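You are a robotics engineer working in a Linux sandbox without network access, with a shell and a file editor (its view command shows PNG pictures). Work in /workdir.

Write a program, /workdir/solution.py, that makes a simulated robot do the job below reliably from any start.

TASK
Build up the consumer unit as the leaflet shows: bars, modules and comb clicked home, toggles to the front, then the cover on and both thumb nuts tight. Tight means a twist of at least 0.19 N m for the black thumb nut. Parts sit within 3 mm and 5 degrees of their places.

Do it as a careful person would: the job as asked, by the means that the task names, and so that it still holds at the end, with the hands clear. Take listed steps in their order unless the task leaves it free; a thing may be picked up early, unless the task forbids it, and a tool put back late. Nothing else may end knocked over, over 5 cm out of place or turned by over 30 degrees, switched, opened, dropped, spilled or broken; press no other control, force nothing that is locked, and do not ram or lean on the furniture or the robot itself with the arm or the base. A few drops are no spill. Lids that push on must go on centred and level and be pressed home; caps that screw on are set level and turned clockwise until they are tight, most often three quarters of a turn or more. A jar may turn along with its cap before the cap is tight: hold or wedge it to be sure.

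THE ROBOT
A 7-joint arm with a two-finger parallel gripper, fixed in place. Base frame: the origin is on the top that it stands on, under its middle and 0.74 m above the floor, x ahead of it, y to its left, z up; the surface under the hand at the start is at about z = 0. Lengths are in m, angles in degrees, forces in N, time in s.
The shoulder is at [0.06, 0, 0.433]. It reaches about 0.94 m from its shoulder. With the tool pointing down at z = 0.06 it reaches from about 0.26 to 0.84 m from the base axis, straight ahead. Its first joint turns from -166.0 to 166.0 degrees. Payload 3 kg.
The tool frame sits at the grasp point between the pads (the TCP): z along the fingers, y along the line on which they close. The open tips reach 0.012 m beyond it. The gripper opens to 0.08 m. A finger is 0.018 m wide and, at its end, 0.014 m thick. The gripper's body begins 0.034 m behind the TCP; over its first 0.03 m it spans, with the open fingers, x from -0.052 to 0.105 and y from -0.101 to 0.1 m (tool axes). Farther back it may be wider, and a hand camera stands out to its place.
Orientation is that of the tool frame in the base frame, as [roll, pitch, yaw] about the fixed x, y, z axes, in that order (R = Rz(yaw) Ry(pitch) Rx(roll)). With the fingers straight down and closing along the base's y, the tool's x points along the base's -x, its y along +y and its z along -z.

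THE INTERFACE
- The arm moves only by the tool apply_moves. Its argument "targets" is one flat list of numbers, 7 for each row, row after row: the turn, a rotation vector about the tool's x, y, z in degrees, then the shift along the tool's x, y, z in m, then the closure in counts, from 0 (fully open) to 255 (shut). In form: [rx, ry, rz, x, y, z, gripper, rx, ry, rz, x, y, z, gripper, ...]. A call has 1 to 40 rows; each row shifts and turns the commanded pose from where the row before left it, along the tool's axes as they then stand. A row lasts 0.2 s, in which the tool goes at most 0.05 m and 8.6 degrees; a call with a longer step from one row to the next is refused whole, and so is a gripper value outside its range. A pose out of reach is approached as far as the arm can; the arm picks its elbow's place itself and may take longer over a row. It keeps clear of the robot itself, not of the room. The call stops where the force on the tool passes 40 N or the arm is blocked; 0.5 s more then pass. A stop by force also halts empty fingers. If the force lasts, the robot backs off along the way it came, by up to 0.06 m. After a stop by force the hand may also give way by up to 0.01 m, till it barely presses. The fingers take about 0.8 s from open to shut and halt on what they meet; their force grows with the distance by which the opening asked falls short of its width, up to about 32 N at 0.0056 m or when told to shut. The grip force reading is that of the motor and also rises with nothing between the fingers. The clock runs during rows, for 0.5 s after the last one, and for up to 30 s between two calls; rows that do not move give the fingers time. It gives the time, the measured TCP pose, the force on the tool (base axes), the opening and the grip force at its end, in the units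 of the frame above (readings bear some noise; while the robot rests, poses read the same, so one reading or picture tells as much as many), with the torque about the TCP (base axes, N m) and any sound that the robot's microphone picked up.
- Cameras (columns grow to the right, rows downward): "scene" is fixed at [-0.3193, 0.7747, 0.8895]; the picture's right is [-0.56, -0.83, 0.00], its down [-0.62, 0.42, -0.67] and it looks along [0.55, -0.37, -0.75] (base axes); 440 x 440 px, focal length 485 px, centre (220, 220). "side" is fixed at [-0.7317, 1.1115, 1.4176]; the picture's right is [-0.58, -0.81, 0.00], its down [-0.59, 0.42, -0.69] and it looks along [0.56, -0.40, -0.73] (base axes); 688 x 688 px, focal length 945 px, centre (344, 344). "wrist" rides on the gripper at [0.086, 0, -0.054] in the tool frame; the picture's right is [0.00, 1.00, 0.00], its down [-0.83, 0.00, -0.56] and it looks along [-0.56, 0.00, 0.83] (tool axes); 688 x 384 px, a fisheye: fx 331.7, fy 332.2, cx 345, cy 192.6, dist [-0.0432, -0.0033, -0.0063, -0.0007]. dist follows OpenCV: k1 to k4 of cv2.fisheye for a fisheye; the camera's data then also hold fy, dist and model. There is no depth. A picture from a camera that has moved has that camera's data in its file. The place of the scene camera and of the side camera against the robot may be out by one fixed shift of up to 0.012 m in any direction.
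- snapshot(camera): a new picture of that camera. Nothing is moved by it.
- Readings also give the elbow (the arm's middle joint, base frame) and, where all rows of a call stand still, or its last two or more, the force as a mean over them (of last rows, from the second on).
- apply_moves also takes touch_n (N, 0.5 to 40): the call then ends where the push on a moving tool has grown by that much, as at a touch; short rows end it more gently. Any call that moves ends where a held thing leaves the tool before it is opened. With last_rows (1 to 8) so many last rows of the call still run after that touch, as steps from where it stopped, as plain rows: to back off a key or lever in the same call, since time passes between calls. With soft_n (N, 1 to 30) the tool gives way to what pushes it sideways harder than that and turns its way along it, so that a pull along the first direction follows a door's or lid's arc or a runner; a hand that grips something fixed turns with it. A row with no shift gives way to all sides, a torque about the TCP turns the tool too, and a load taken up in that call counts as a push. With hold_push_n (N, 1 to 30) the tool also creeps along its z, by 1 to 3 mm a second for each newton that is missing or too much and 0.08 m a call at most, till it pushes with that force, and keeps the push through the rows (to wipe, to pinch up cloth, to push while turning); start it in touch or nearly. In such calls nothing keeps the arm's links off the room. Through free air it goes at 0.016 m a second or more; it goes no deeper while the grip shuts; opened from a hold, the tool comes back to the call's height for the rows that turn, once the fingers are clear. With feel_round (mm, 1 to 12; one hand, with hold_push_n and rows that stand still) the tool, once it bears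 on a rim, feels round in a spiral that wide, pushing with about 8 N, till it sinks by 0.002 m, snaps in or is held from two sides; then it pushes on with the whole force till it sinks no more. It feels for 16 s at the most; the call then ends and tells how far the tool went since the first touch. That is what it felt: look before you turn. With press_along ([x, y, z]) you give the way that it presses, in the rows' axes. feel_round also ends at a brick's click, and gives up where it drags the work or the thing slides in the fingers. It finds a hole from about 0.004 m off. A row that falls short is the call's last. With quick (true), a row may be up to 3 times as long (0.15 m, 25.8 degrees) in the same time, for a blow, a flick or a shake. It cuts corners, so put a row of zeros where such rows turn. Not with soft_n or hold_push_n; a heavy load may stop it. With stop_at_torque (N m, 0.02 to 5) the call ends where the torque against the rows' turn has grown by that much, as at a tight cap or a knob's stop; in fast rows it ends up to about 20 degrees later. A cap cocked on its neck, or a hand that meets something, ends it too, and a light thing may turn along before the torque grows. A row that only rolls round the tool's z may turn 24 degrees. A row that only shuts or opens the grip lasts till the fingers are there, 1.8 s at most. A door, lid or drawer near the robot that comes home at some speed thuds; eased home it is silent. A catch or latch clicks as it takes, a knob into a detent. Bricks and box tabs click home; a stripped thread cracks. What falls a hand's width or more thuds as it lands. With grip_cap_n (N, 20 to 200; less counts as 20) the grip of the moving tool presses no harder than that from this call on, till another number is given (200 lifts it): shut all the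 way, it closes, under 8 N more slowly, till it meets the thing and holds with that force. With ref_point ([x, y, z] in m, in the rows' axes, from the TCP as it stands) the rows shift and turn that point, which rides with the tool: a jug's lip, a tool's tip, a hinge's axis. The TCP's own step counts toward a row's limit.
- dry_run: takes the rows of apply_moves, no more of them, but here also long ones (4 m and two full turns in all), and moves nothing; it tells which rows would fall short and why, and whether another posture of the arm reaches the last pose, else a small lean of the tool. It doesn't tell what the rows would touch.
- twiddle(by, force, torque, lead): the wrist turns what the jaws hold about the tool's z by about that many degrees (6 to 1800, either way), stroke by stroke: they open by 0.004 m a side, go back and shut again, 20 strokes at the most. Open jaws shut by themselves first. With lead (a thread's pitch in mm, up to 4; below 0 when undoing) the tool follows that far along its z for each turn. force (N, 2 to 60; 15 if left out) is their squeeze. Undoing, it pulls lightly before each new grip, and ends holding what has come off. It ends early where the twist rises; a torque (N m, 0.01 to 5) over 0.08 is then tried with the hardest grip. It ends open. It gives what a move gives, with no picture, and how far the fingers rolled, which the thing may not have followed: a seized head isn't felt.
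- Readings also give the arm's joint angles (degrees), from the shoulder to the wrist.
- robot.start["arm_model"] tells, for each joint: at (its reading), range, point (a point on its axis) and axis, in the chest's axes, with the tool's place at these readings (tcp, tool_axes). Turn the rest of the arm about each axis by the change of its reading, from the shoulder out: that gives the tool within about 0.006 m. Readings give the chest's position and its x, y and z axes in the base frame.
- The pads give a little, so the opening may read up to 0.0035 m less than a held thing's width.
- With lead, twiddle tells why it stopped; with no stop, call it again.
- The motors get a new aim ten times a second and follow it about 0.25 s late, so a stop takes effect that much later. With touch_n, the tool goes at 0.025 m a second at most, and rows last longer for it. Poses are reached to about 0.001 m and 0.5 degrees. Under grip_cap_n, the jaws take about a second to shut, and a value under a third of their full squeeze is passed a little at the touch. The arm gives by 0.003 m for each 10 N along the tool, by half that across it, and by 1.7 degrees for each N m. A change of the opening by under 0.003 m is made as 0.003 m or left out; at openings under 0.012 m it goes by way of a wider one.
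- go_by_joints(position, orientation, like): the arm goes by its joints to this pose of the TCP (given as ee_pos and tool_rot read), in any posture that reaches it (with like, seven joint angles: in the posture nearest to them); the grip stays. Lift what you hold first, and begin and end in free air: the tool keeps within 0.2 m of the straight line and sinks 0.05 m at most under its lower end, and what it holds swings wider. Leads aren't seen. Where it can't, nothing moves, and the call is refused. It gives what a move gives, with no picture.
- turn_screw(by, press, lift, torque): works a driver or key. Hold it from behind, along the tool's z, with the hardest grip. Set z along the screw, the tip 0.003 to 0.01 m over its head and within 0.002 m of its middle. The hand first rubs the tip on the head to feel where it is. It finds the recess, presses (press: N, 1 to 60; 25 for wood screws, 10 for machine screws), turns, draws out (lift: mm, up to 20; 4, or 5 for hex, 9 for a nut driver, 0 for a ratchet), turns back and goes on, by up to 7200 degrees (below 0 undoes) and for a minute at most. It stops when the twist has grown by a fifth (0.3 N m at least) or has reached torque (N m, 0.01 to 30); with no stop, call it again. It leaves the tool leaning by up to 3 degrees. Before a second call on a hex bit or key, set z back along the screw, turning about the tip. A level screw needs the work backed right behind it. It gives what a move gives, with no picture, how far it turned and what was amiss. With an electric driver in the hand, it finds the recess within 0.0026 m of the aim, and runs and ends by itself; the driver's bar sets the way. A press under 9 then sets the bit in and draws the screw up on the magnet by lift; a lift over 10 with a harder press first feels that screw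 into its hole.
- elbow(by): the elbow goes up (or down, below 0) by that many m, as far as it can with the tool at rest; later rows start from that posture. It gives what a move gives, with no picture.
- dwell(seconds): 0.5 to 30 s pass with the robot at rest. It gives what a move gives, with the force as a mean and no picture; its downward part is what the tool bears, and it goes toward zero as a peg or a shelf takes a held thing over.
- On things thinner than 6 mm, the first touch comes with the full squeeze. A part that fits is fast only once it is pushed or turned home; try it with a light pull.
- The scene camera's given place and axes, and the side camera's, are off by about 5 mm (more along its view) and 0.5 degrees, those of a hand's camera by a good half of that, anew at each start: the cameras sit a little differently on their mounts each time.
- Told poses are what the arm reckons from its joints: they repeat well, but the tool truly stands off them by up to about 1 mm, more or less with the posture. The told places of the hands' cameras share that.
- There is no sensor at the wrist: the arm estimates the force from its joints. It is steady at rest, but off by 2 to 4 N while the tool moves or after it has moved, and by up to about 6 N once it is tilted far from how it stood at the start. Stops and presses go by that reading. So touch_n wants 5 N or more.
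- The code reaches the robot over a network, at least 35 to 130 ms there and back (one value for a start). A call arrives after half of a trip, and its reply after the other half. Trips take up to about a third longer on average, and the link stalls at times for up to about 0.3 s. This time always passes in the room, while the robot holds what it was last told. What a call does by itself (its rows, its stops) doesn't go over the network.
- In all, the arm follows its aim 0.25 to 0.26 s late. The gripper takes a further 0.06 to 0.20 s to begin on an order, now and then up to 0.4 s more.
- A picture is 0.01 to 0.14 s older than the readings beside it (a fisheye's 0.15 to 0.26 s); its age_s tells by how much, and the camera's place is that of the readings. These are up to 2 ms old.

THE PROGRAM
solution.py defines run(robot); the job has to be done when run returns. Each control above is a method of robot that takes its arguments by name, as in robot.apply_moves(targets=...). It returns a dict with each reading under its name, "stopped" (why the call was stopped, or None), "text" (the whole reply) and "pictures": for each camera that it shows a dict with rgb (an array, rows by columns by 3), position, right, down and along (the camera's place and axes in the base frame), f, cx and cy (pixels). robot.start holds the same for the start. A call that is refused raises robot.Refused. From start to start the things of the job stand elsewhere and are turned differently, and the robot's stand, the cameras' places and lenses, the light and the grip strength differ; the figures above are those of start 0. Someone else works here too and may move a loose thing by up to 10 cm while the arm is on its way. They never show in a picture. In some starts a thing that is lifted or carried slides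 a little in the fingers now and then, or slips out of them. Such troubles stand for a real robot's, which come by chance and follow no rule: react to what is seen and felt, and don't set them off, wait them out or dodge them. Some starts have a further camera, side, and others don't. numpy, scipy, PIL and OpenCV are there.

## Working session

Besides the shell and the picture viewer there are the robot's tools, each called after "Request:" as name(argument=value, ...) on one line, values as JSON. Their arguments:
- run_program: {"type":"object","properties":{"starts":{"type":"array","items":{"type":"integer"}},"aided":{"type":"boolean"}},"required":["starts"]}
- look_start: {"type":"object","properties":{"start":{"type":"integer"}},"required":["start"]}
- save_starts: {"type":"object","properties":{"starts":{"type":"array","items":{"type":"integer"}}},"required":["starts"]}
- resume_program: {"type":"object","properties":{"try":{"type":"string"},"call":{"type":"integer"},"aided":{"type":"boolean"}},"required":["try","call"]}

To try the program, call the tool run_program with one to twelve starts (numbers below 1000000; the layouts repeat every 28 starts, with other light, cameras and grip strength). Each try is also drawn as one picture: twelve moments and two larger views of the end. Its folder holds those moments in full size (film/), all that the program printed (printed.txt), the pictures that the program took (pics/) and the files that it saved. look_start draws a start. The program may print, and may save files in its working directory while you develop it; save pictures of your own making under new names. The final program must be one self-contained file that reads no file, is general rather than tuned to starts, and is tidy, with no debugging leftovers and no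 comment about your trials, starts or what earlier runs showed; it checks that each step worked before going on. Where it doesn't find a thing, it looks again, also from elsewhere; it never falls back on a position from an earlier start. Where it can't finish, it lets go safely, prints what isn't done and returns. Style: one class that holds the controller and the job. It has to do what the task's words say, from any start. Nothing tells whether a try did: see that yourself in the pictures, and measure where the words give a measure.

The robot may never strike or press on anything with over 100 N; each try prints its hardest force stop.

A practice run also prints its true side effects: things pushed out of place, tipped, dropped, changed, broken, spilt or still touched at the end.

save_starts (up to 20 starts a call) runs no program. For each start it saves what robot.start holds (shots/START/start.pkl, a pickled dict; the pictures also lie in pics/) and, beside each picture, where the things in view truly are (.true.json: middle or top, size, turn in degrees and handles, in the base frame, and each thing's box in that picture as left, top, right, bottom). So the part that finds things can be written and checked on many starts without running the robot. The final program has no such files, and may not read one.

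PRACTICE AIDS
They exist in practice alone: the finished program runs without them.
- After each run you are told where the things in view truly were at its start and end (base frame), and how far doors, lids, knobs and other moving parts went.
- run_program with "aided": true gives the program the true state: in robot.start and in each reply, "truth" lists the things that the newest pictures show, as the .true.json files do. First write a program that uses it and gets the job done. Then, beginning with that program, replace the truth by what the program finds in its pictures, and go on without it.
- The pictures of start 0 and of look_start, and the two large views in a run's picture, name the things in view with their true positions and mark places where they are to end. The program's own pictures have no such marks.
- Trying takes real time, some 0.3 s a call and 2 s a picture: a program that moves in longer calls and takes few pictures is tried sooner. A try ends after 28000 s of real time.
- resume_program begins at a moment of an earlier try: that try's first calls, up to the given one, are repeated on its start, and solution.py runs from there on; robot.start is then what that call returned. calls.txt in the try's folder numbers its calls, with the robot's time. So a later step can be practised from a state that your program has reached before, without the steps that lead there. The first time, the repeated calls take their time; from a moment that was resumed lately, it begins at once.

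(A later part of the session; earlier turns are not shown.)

View /workdir/v/wr.png

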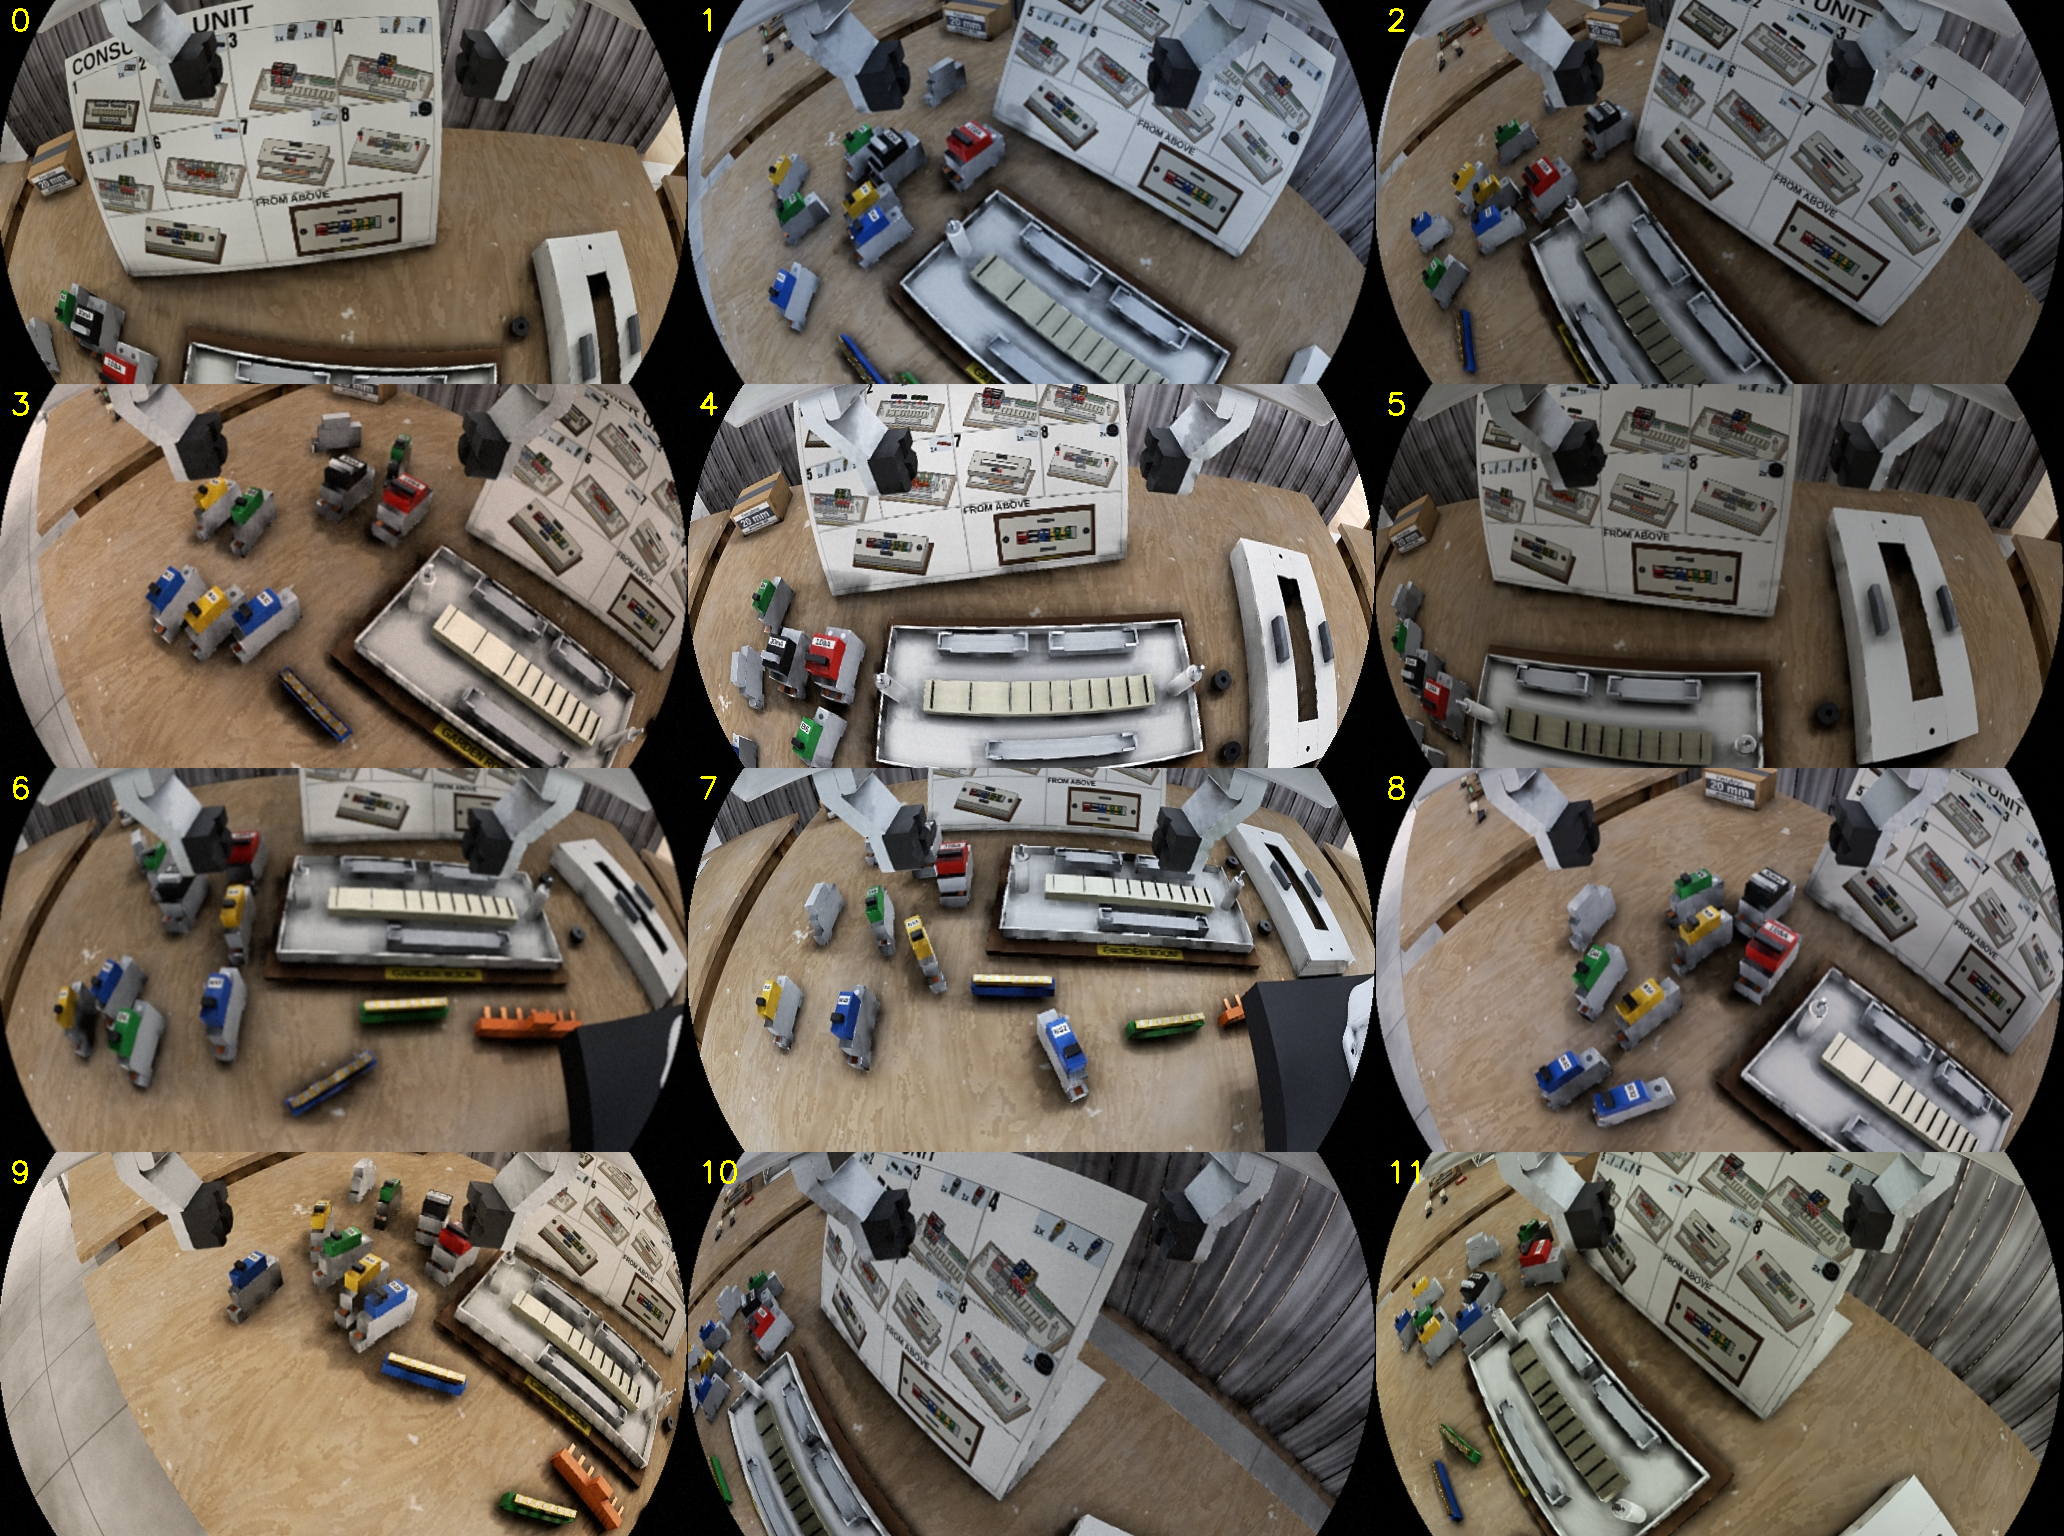

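View /workdir/v/lay.png

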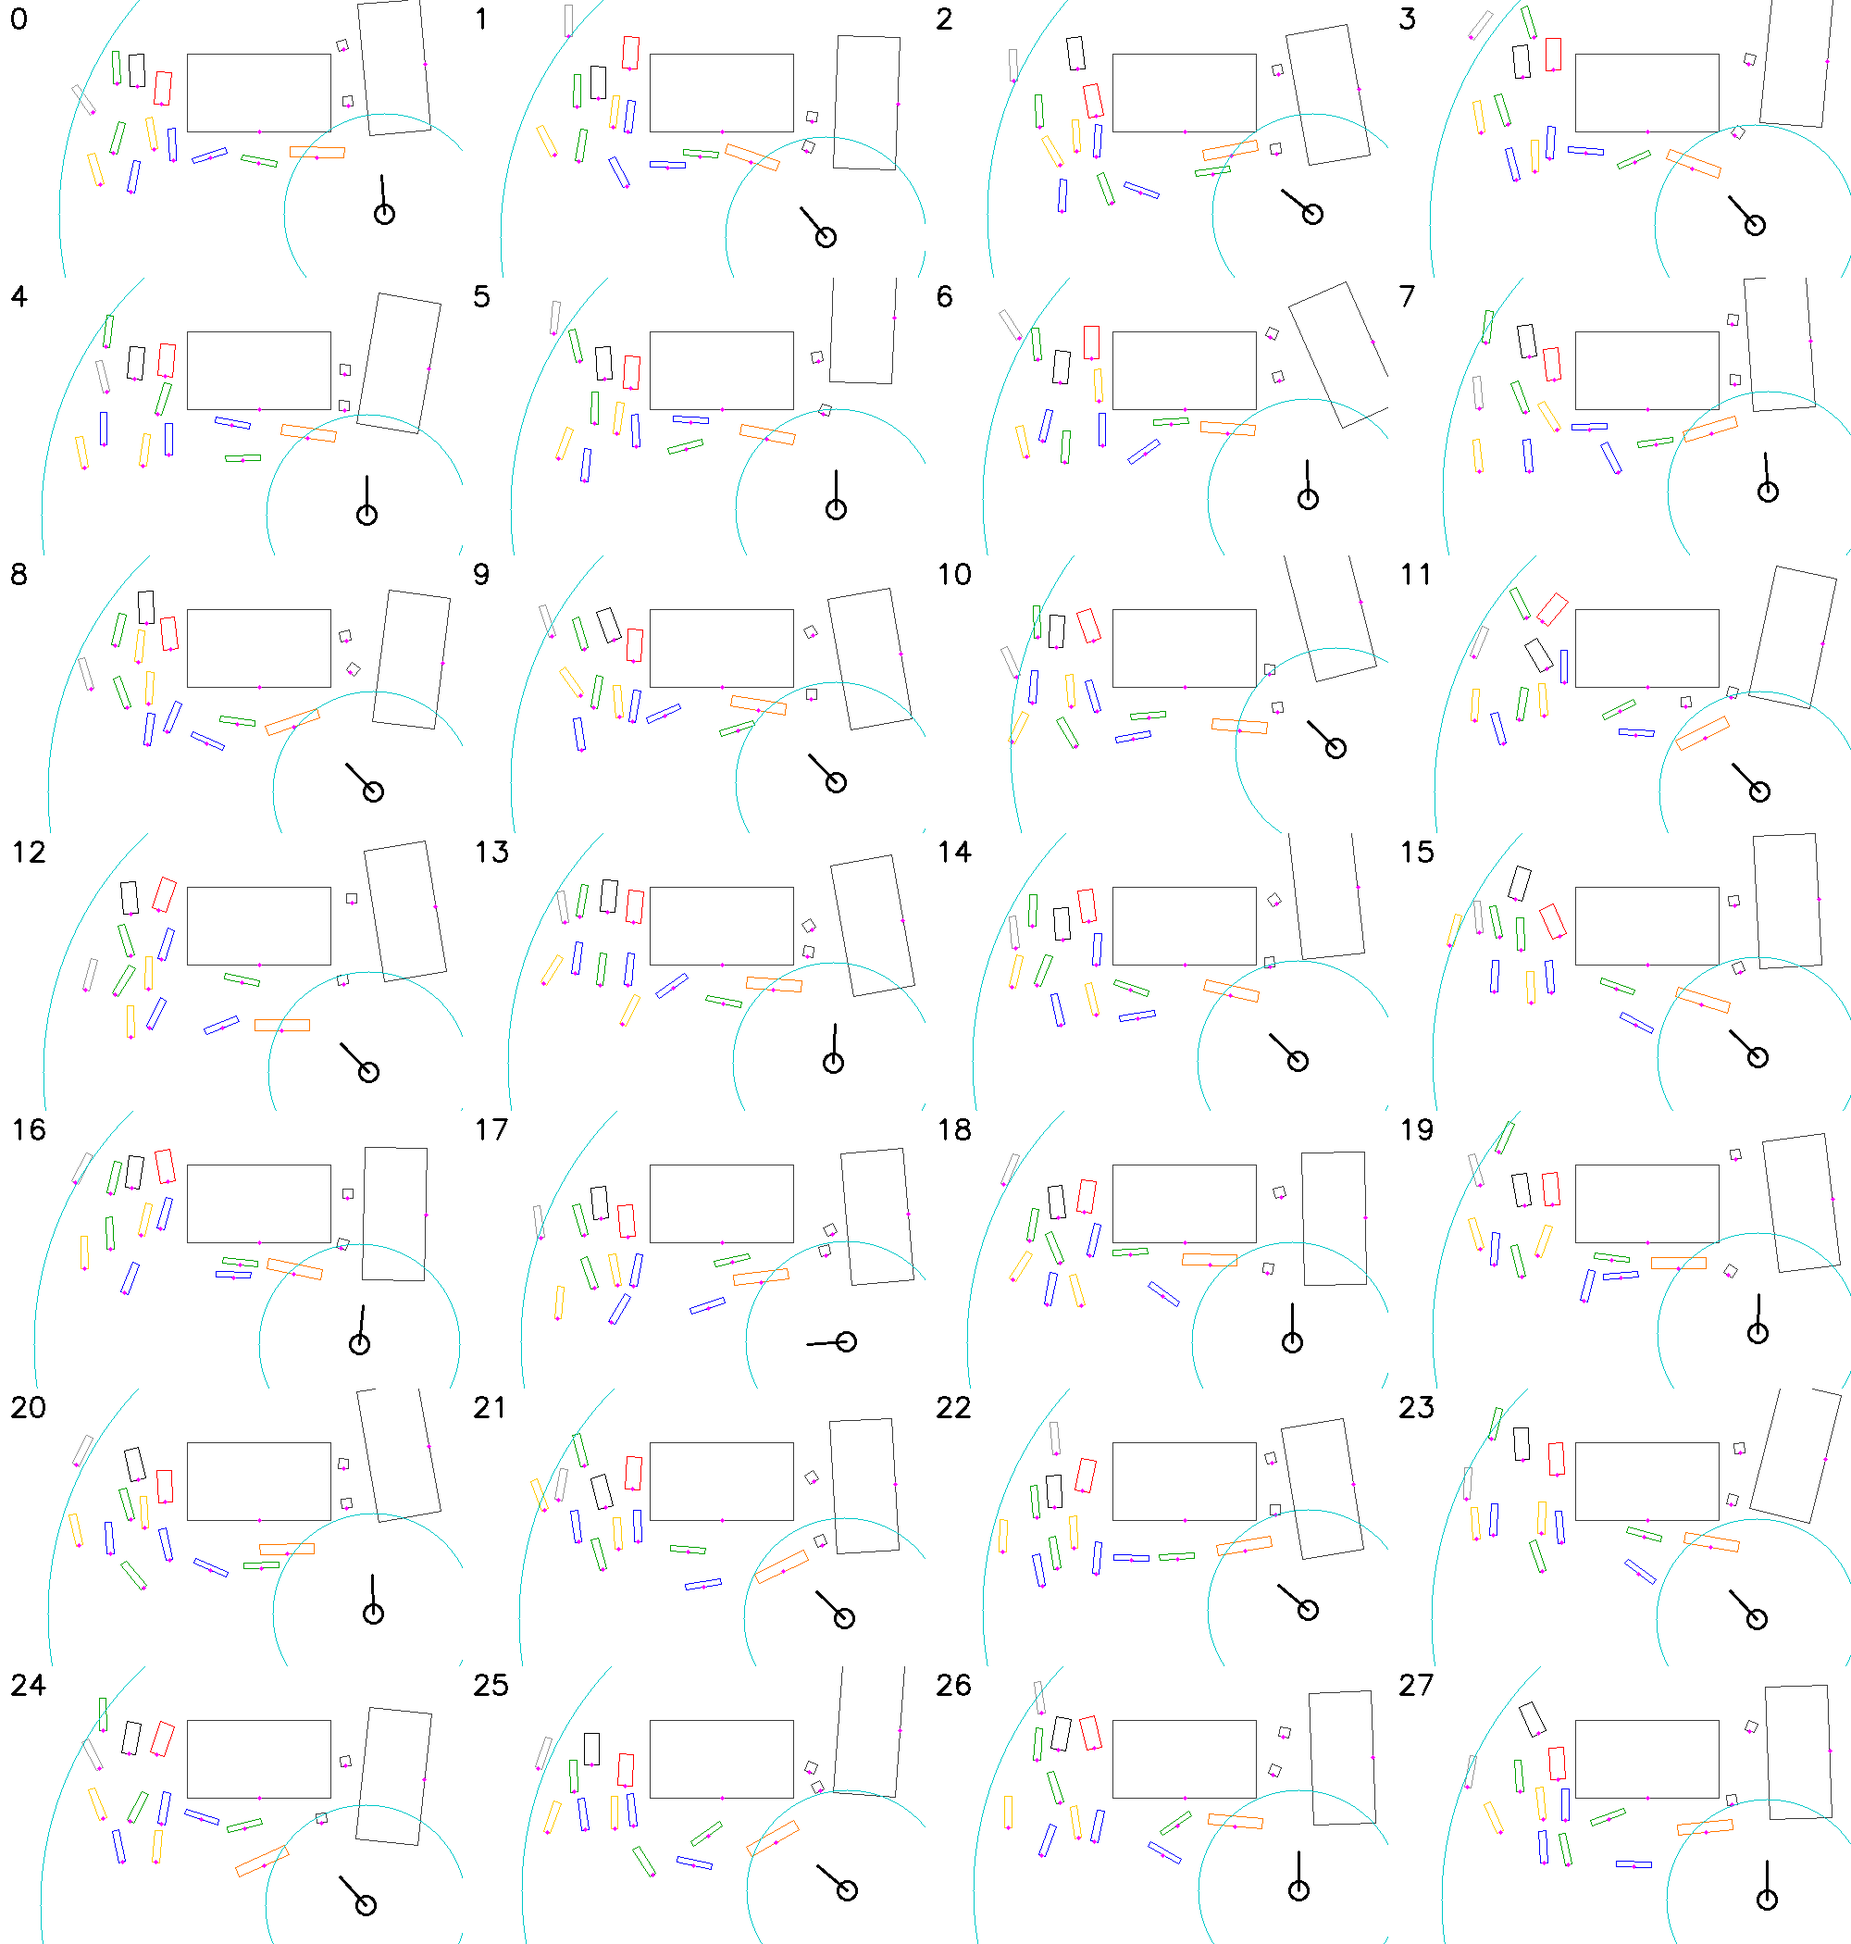

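```bash
cd /workdir; mkdir -p dev; cat > dev/base.py <<'E'
import numpy as np, pickle, cv2
from scipy.spatial.transform import Rotation as Rot
def Rz(a):
    return Rot.from_euler('z',a,degrees=True).as_matrix()
def down(yaw):
    """fingers down; the camera looks toward yaw"""
    return Rz(yaw)@np.diag([-1.,1,-1])
CAM_P=np.array([0.086,0,-0.054]); a=np.radians(34.27)
CAM_R=np.array([[0,1,0],[-np.cos(a),0,-np.sin(a)],[-np.sin(a),0,np.cos(a)]]).T
class Base:
    def __init__(s,robot):
        s.r=robot; s.last=robot.start; s.g=0; s.log=[]
    def pose(s):
        return np.array(s.last['ee_pos']),Rot.from_euler('xyz',s.last['tool_rot'],degrees=True).as_matrix()
    def rows(s,p0,R0,p,R,g,step=0.04,ang=8):
        rv=Rot.from_matrix(R0.T@R).as_rotvec()
        n=int(max(1,np.ceil(np.linalg.norm(p-p0)/step),np.ceil(np.degrees(np.linalg.norm(rv))/ang)))
        out=[]
        for i in range(n):
            Ri=R0@Rot.from_rotvec(rv*i/n).as_matrix()
            out.append([*np.degrees(rv/n),*(Ri.T@(p-p0)/n),g])
        return out
    def call(s,rows,**k):
        s.last=s.r.apply_moves(targets=[float(x) for r in rows for x in r],**k)
        return s.last
    def go(s,p,R,g=None,step=0.04,ang=8,**k):
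        if g is not None: s.g=g
        p0,R0=s.pose(); p=np.array(p,float)
        rows=s.rows(p0,R0,p,R,s.g,step,ang)
        for i in range(0,len(rows),40):
            s.call(rows[i:i+40],**k)
            if s.last['stopped']: break
        p1,R1=s.pose()
        print('go',np.round(p,4),'err mm',np.round((p1-p)*1e3,1),'deg',np.round(Rot.from_matrix(R1@R.T).as_rotvec(degrees=True),2),'F',s.last['wrist_force'],'gap',s.last['finger_gap'],'q',s.last['joint angles'],s.last['stopped'],'t',s.last['time_s'])
        return s.last
    def shot(s,name,cam='wrist'):
        r=s.r.snapshot(camera=cam)
        s.log.append(dict(name=name,pic=r['pictures'][cam],read={k:v for k,v in s.last.items() if k!='pictures'},truth=r.get('truth')))
        return r
    def save(s,f='log.pkl'):
        pickle.dump(s.log,open(f,'wb'))
E
cat > solution.py <<'E'
import sys
sys.path.insert(0,'/workdir/dev')
from base import *
def run(robot):
    b=Base(robot)
    print([m for m in dir(robot) if not m.startswith('_')])
    T=robot.start['truth']; print(T)
    r=b.go([0.40,0.3,0.33],down(0)); print(r['text']); print(list(r), list(r['pictures']))
    r=b.shot('leaf'); print(r['text']); print(list(r))
    b.go([0.42,0.36,0.26],down(0)); b.shot('leaf')
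    b.go([0.42,0.26,0.26],down(0)); b.shot('leaf')
    b.go([0.30,0.3,0.24],down(0)); b.shot('unit')
    b.go([0.30,0.3,0.14],down(0)); b.shot('unit')
    b.go([0.30,0.38,0.12],down(0)); b.shot('unit')
    b.go([0.30,0.22,0.12],down(0)); b.shot('unit')
    b.go([0.33,0.3,0.14],down(90)); b.shot('unit')
    b.go([0.33,0.45,0.13],down(90)); b.shot('mod')
    b.go([0.22,0.53,0.12],down(90)); b.shot('mod')
    b.go([0.18,0.62,0.12],down(0)); b.shot('mod')
    b.go([0.33,0.58,0.12],down(0)); b.shot('mod')
    b.go([0.17,0.43,0.11],down(0)); b.shot('bar')
    b.go([0.2,0.25,0.2],down(0)); b.shot('bar')
    b.save()
E
```

```text
(no output)
```

Request:
run_program(starts=[0], aided=true)

```text
start 0: the program ran to its end; ended at 26 s after 28 calls; force stops 0; side effects: none; picture: runs/004_start0/film.png
truly, at the start (base frame, m): consumer unit middle [0.334, 0.3, 0.045], turned -94.0 degrees; white front cover middle [0.375, -0.052, 0.031], turned 1.0 degrees; main isolator middle [0.362, 0.546, 0.037], turned -98.0 degrees; trip module middle [0.412, 0.609, 0.037], turned -92.0 degrees; blue breaker middle [0.216, 0.532, 0.037], turned -91.0 degrees; blue breaker middle [0.141, 0.636, 0.037], turned -105.0 degrees; yellow breaker middle [0.248, 0.583, 0.037], turned -84.0 degrees; green breaker middle [0.243, 0.671, 0.037], turned -110.0 degrees; yellow breaker middle [0.167, 0.733, 0.037], turned -77.0 degrees; green breaker middle [0.424, 0.662, 0.037], turned -92.0 degrees; blank module middle [0.347, 0.751, 0.033], turned -59.0 degrees; blue neutral bar middle [0.181, 0.438, 0.013], turned -76.0 degrees; green earth bar middle [0.159, 0.312, 0.013], turned -105.0 degrees; orange busbar comb middle [0.17, 0.162, 0.02], turned -95.0 degrees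; black thumb nut middle [0.296, 0.074, 0.008], turned -91.0 degrees; black thumb nut middle [0.441, 0.078, 0.008], turned -78.0 degrees
truly, at the end (base frame, m): consumer unit middle [0.334, 0.3, 0.045], turned -94.0 degrees; white front cover middle [0.375, -0.052, 0.031], turned 1.0 degrees; main isolator middle [0.362, 0.546, 0.037], turned -98.0 degrees; trip module middle [0.412, 0.609, 0.037], turned -92.0 degrees; blue breaker middle [0.216, 0.532, 0.037], turned -91.0 degrees; blue breaker middle [0.141, 0.636, 0.037], turned -105.0 degrees; yellow breaker middle [0.248, 0.583, 0.037], turned -84.0 degrees; green breaker middle [0.243, 0.671, 0.037], turned -110.0 degrees; yellow breaker middle [0.167, 0.733, 0.037], turned -77.0 degrees; green breaker middle [0.424, 0.662, 0.037], turned -92.0 degrees; blank module middle [0.347, 0.751, 0.033], turned -59.0 degrees; blue neutral bar middle [0.181, 0.438, 0.013], turned -76.0 degrees; green earth bar middle [0.159, 0.312, 0.013], turned -105.0 degrees; orange busbar comb middle [0.17, 0.162, 0.02], turned -95.0 degrees; black thumb nut middle [0.296, 0.074, 0.008], turned -91.0 degrees; black thumb nut middle [0.441, 0.078, 0.008], turned -78.0 degrees
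 angles: [37.3, -7.8, 4.1, 144.0, 0.7, 43.5, 40.9]
elbow: [0.087, 0.0279, 0.7571]
joints allow a turn about the tool's z of: [80.0, -250.0]
chest position: [0.0002, -0.0, 0.4329]
chest axes: [[1.0, 0.0, 0.0], [0.0, 1.0, 0.0], [0.0, 0.0, 1.0]]
['stopped', 'text', 'time_s', 'ee_pos', 'tool_rot', 'wrist_force', 'torque', 'finger_gap', 'grasp_force', 'joint angles', 'elbow', "joints allow a turn about the tool's z of", 'chest position', 'chest axes', 'truth', 'pictures'] []
taken
['stopped', 'text', 'taken', 'truth', 'pictures']
go [0.42 0.36 0.26] err mm [ 0.7  0.1 -0.5] deg [-0.1 -0.   0.1] F [0.1, -1.4, 1.9] gap 0.0799 q [38.8, 9.3, 6.1, 135.3, -1.8, 35.6, 46.1] None t 2.2
go [0.42 0.26 0.26] err mm [-0.1 -0.5  0.9] deg [ 0.2 -0.1  0.1] F [-0.4, 1.4, 1.9] gap 0.0799 q [33.1, -0.2, 2.7, 148.2, 0.2, 31.9, 35.4] None t 3.4
go [0.3  0.3  0.24] err mm [-1.4  0.9  0.1] deg [-0.2  0.1 -0.2] F [0.7, 1.1, 1.5] gap 0.0799 q [40.3, -5.4, 11.8, 159.0, 2.4, 26.6, 50.1] None t 4.8
go [0.3  0.3  0.14] err mm [ 0.6 -0.7  0.1] deg [ 0.   0.1 -0.2] F [1.5, -0.9, 2.0] gap 0.0799 q [42.1, 15.3, 6.4, 156.8, -11.3, 8.2, 59.6] None t 6.2
go [0.3  0.38 0.12] err mm [-0.6  1.1 -0.2] deg [0.  0.  0.2] F [1.4, -0.4, 2.3] gap 0.0799 q [51.8, 24.4, 4.3, 144.2, -9.0, 11.6, 64.4] None t 7.4
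go [0.3  0.22 0.12] err mm [-0.2 -0.2 -0.1] deg [ 0.4 -0.1  0.2] F [0.9, 0.8, 1.6] gap 0.0799 q [39.8, 16.4, -1.0, 165.5, -13.6, -2.3, 52.1] None t 9.0
go [0.33 0.3  0.14] err mm [ 0.8 -0.3 -1.4] deg [-0.3  0.1 -0.1] F [0.0, -0.2, 3.3] gap 0.0799 q [17.9, 19.4, 22.6, 151.4, -34.9, 13.1, -16.3] None t 12.0
go [0.33 0.45 0.13] err mm [ 0.7 -0.1  0.6] deg [-0.2  0.1 -0.3] F [-1.2, -0.9, 2.1] gap 0.0799 q [31.1, 32.6, 24.2, 128.7, -32.1, 24.7, -8.1] None t 14.2
go [0.22 0.53 0.12] err mm [-0.5  0.   1. ] deg [ 0.1 -0.3  0.1] F [1.9, -1.9, 0.0] gap 0.0799 q [46.5, 37.0, 23.8, 122.6, -33.4, 26.5, 6.4] None t 15.6
go [0.18 0.62 0.12] err mm [ 0.7 -0.1 -0.7] deg [ 0.1  0.2 -0.3] F [0.0, -1.0, 3.1] gap 0.0799 q [69.9, 42.7, 9.0, 106.3, -11.1, 31.8, 86.4] None t 18.6
go [0.33 0.58 0.12] err mm [-1.3  1.9 -0.4] deg [-0.3 -0.1  0.3] F [0.8, -1.2, 2.6] gap 0.0799 q [57.4, 43.9, 8.0, 103.7, -10.4, 33.3, 71.6] None t 20.8
go [0.17 0.43 0.11] err mm [1.3 0.3 0.2] deg [0.4 0.2 0.2] F [1.2, -0.3, 2.5] gap 0.0799 q [67.0, 25.9, 5.7, 144.7, -13.1, 9.4, 84.8] None t 23.4
go [0.2  0.25 0.2 ] err mm [-0.7 -0.6  0. ] deg [ 0.   0.1 -0.2] F [0.6, 0.9, 1.3] gap 0.0799 q [14.2, -16.2, 61.1, 173.5, 45.1, 20.3, 31.2] None t 25.9
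```

```bash
cd /workdir; ls runs/004_start0 runs/004_start0/pics | head -50; head -c 600 runs/004_start0/printed.txt; cat > dev/vw.py <<'E'
import pickle,numpy as np,cv2,sys
def mont(ims,nc):
    ims=list(ims)
    h=max(i.shape[0] for i in ims); w=max(i.shape[1] for i in ims)
    ims=[cv2.copyMakeBorder(i,0,h-i.shape[0],0,w-i.shape[1],0) for i in ims]
    while len(ims)%nc: ims.append(np.zeros_like(ims[0]))
    return np.vstack([np.hstack(ims[i:i+nc]) for i in range(0,len(ims),nc)])
def up(rgb,k=2,flip=True):
    im=rgb[::-1,::-1,::-1] if flip else rgb[:,:,::-1]
    return cv2.resize(np.ascontiguousarray(im),None,fx=k,fy=k,interpolation=cv2.INTER_CUBIC)
E
python3 - <<'E'
import sys; sys.path.insert(0,'dev')
from vw import *
L=pickle.load(open('runs/004_start0/log.pkl','rb'))
cv2.imwrite('v/a.png',mont([up(L[i]['pic']['rgb'],2) for i in (0,2)],1))
cv2.imwrite('v/b.png',mont([up(L[i]['pic']['rgb'],1.45) for i in (3,4,5,6,7,8)],2))
E
```

```text
runs/004_start0:
calls.txt
film
film.png
log.pkl
pics
printed.txt
solution.py

runs/004_start0/pics:
000_scene.json
000_scene.png
000_side.json
000_side.png
000_wrist.json
000_wrist.png
002_wrist.json
002_wrist.png
004_wrist.json
004_wrist.png
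006_wrist.json
006_wrist.png
008_wrist.json
008_wrist.png
011_wrist.json
011_wrist.png
013_wrist.json
013_wrist.png
015_wrist.json
015_wrist.png
018_wrist.json
018_wrist.png
020_wrist.json
020_wrist.png
022_wrist.json
022_wrist.png
025_wrist.json
025_wrist.png
027_wrist.json
027_wrist.png
029_wrist.json
029_wrist.png
032_wrist.json
032_wrist.png
['Refused', 'start']
[{'name': 'consumer unit', 'centre': [0.334, 0.3, 0.045], 'size': [0.37, 0.2, 0.089], 'yaw': -94.0, 'tilt': 0, 'foot_top_z': [0.0, 0.089]}, {'name': 'white front cover', 'centre': [0.375, -0.052, 0.031], 'size': [0.34, 0.16, 0.062], 'yaw': 1.0, 'tilt': 0, 'foot_top_z': [0.0, 0.062], 'handles': [[0.375, -0.107, 0.054], [0.374, 0.003, 0.054]]}, {'name': 'main isolator', 'centre': [0.362, 0.546, 0.037], 'size': [0.038, 0.082, 0.073], 'yaw': -98.0, 'tilt': 0, 'foot_top_z': [0.0, 0.073]}, {'name': 'trip module', 'centre': [0.412, 0.609, 0.037], 'size': [0.038, 0.082, 0.073], 'y
```

View /workdir/v/a.png

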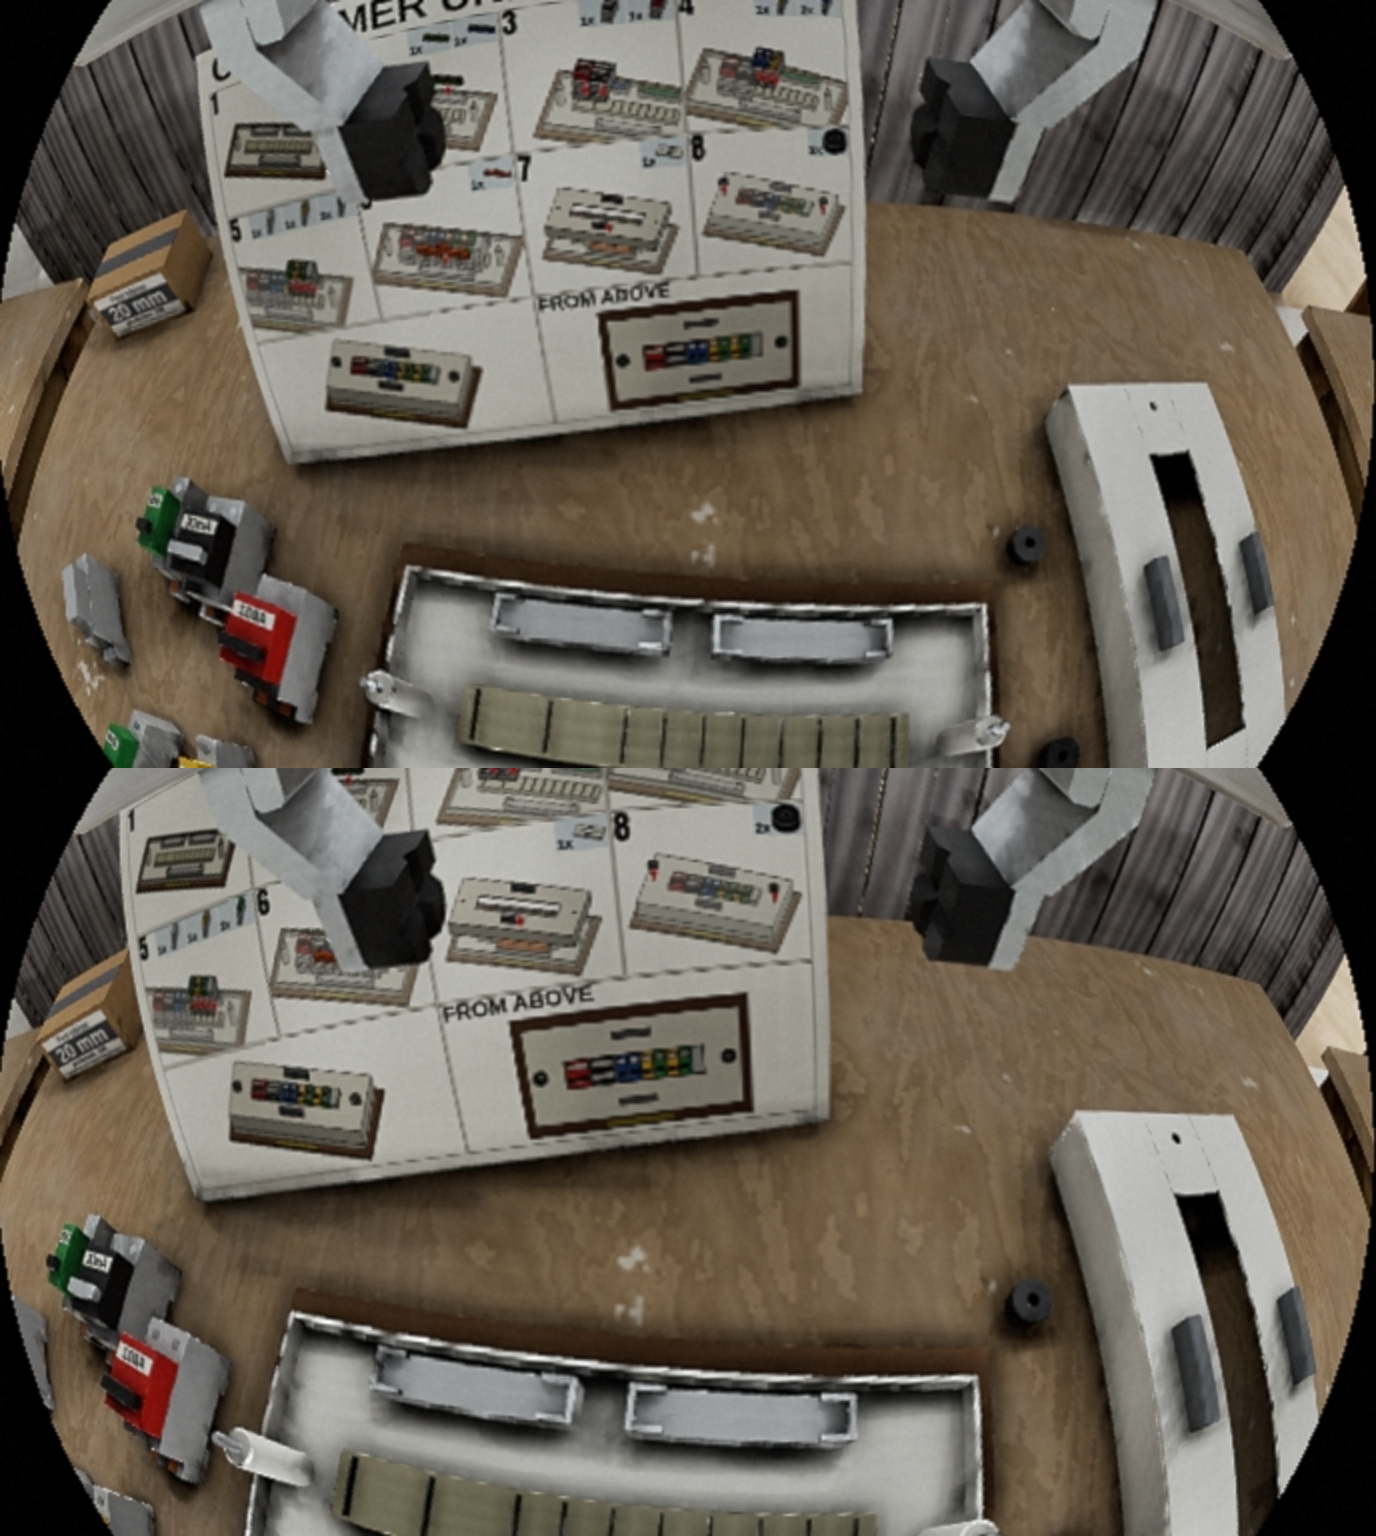

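View /workdir/v/b.png

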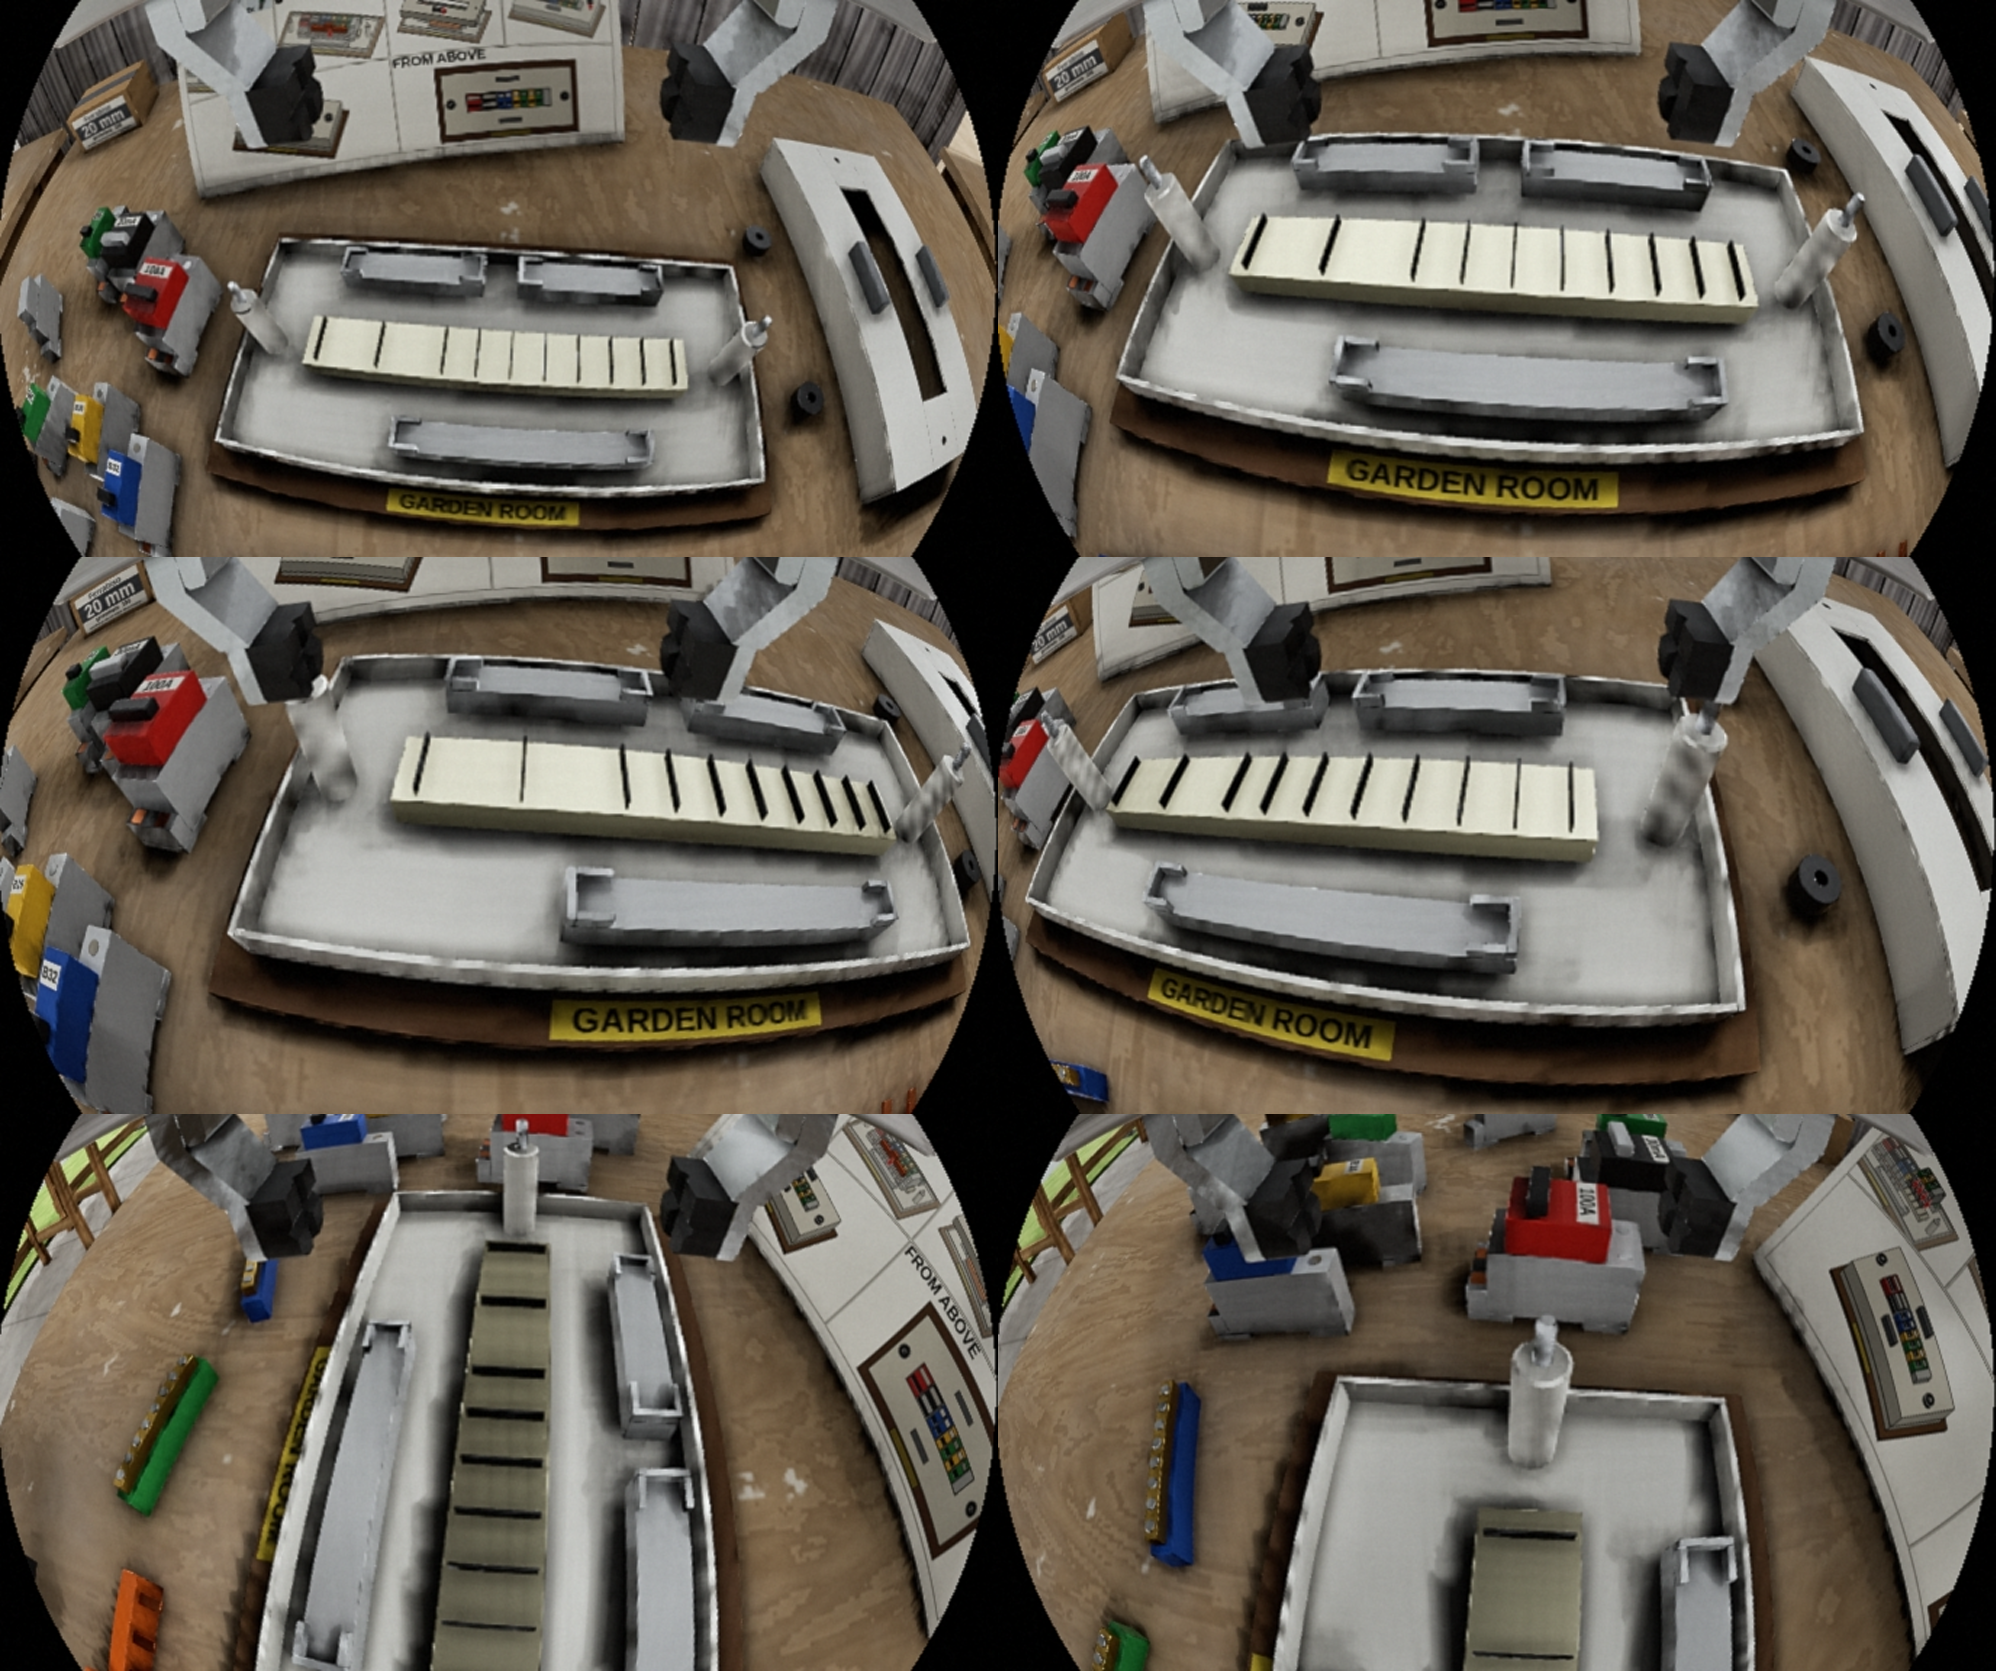

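```bash
cd /workdir; python3 - <<'E'
import sys; sys.path.insert(0,'dev')
from vw import *
L=pickle.load(open('runs/004_start0/log.pkl','rb'))
cv2.imwrite('v/b.png',mont([up(L[i]['pic']['rgb'],1.45) for i in (9,10,11,12,13)],2))
E
cat runs/004_start0/calls.txt | cut -c1-200 | head -8
```

```text
1 1.0 s apply_moves
2 1.0 s snapshot
3 2.2 s apply_moves
4 2.2 s snapshot
5 3.4 s apply_moves
6 3.5 s snapshot
7 4.8 s apply_moves
8 4.9 s snapshot
```

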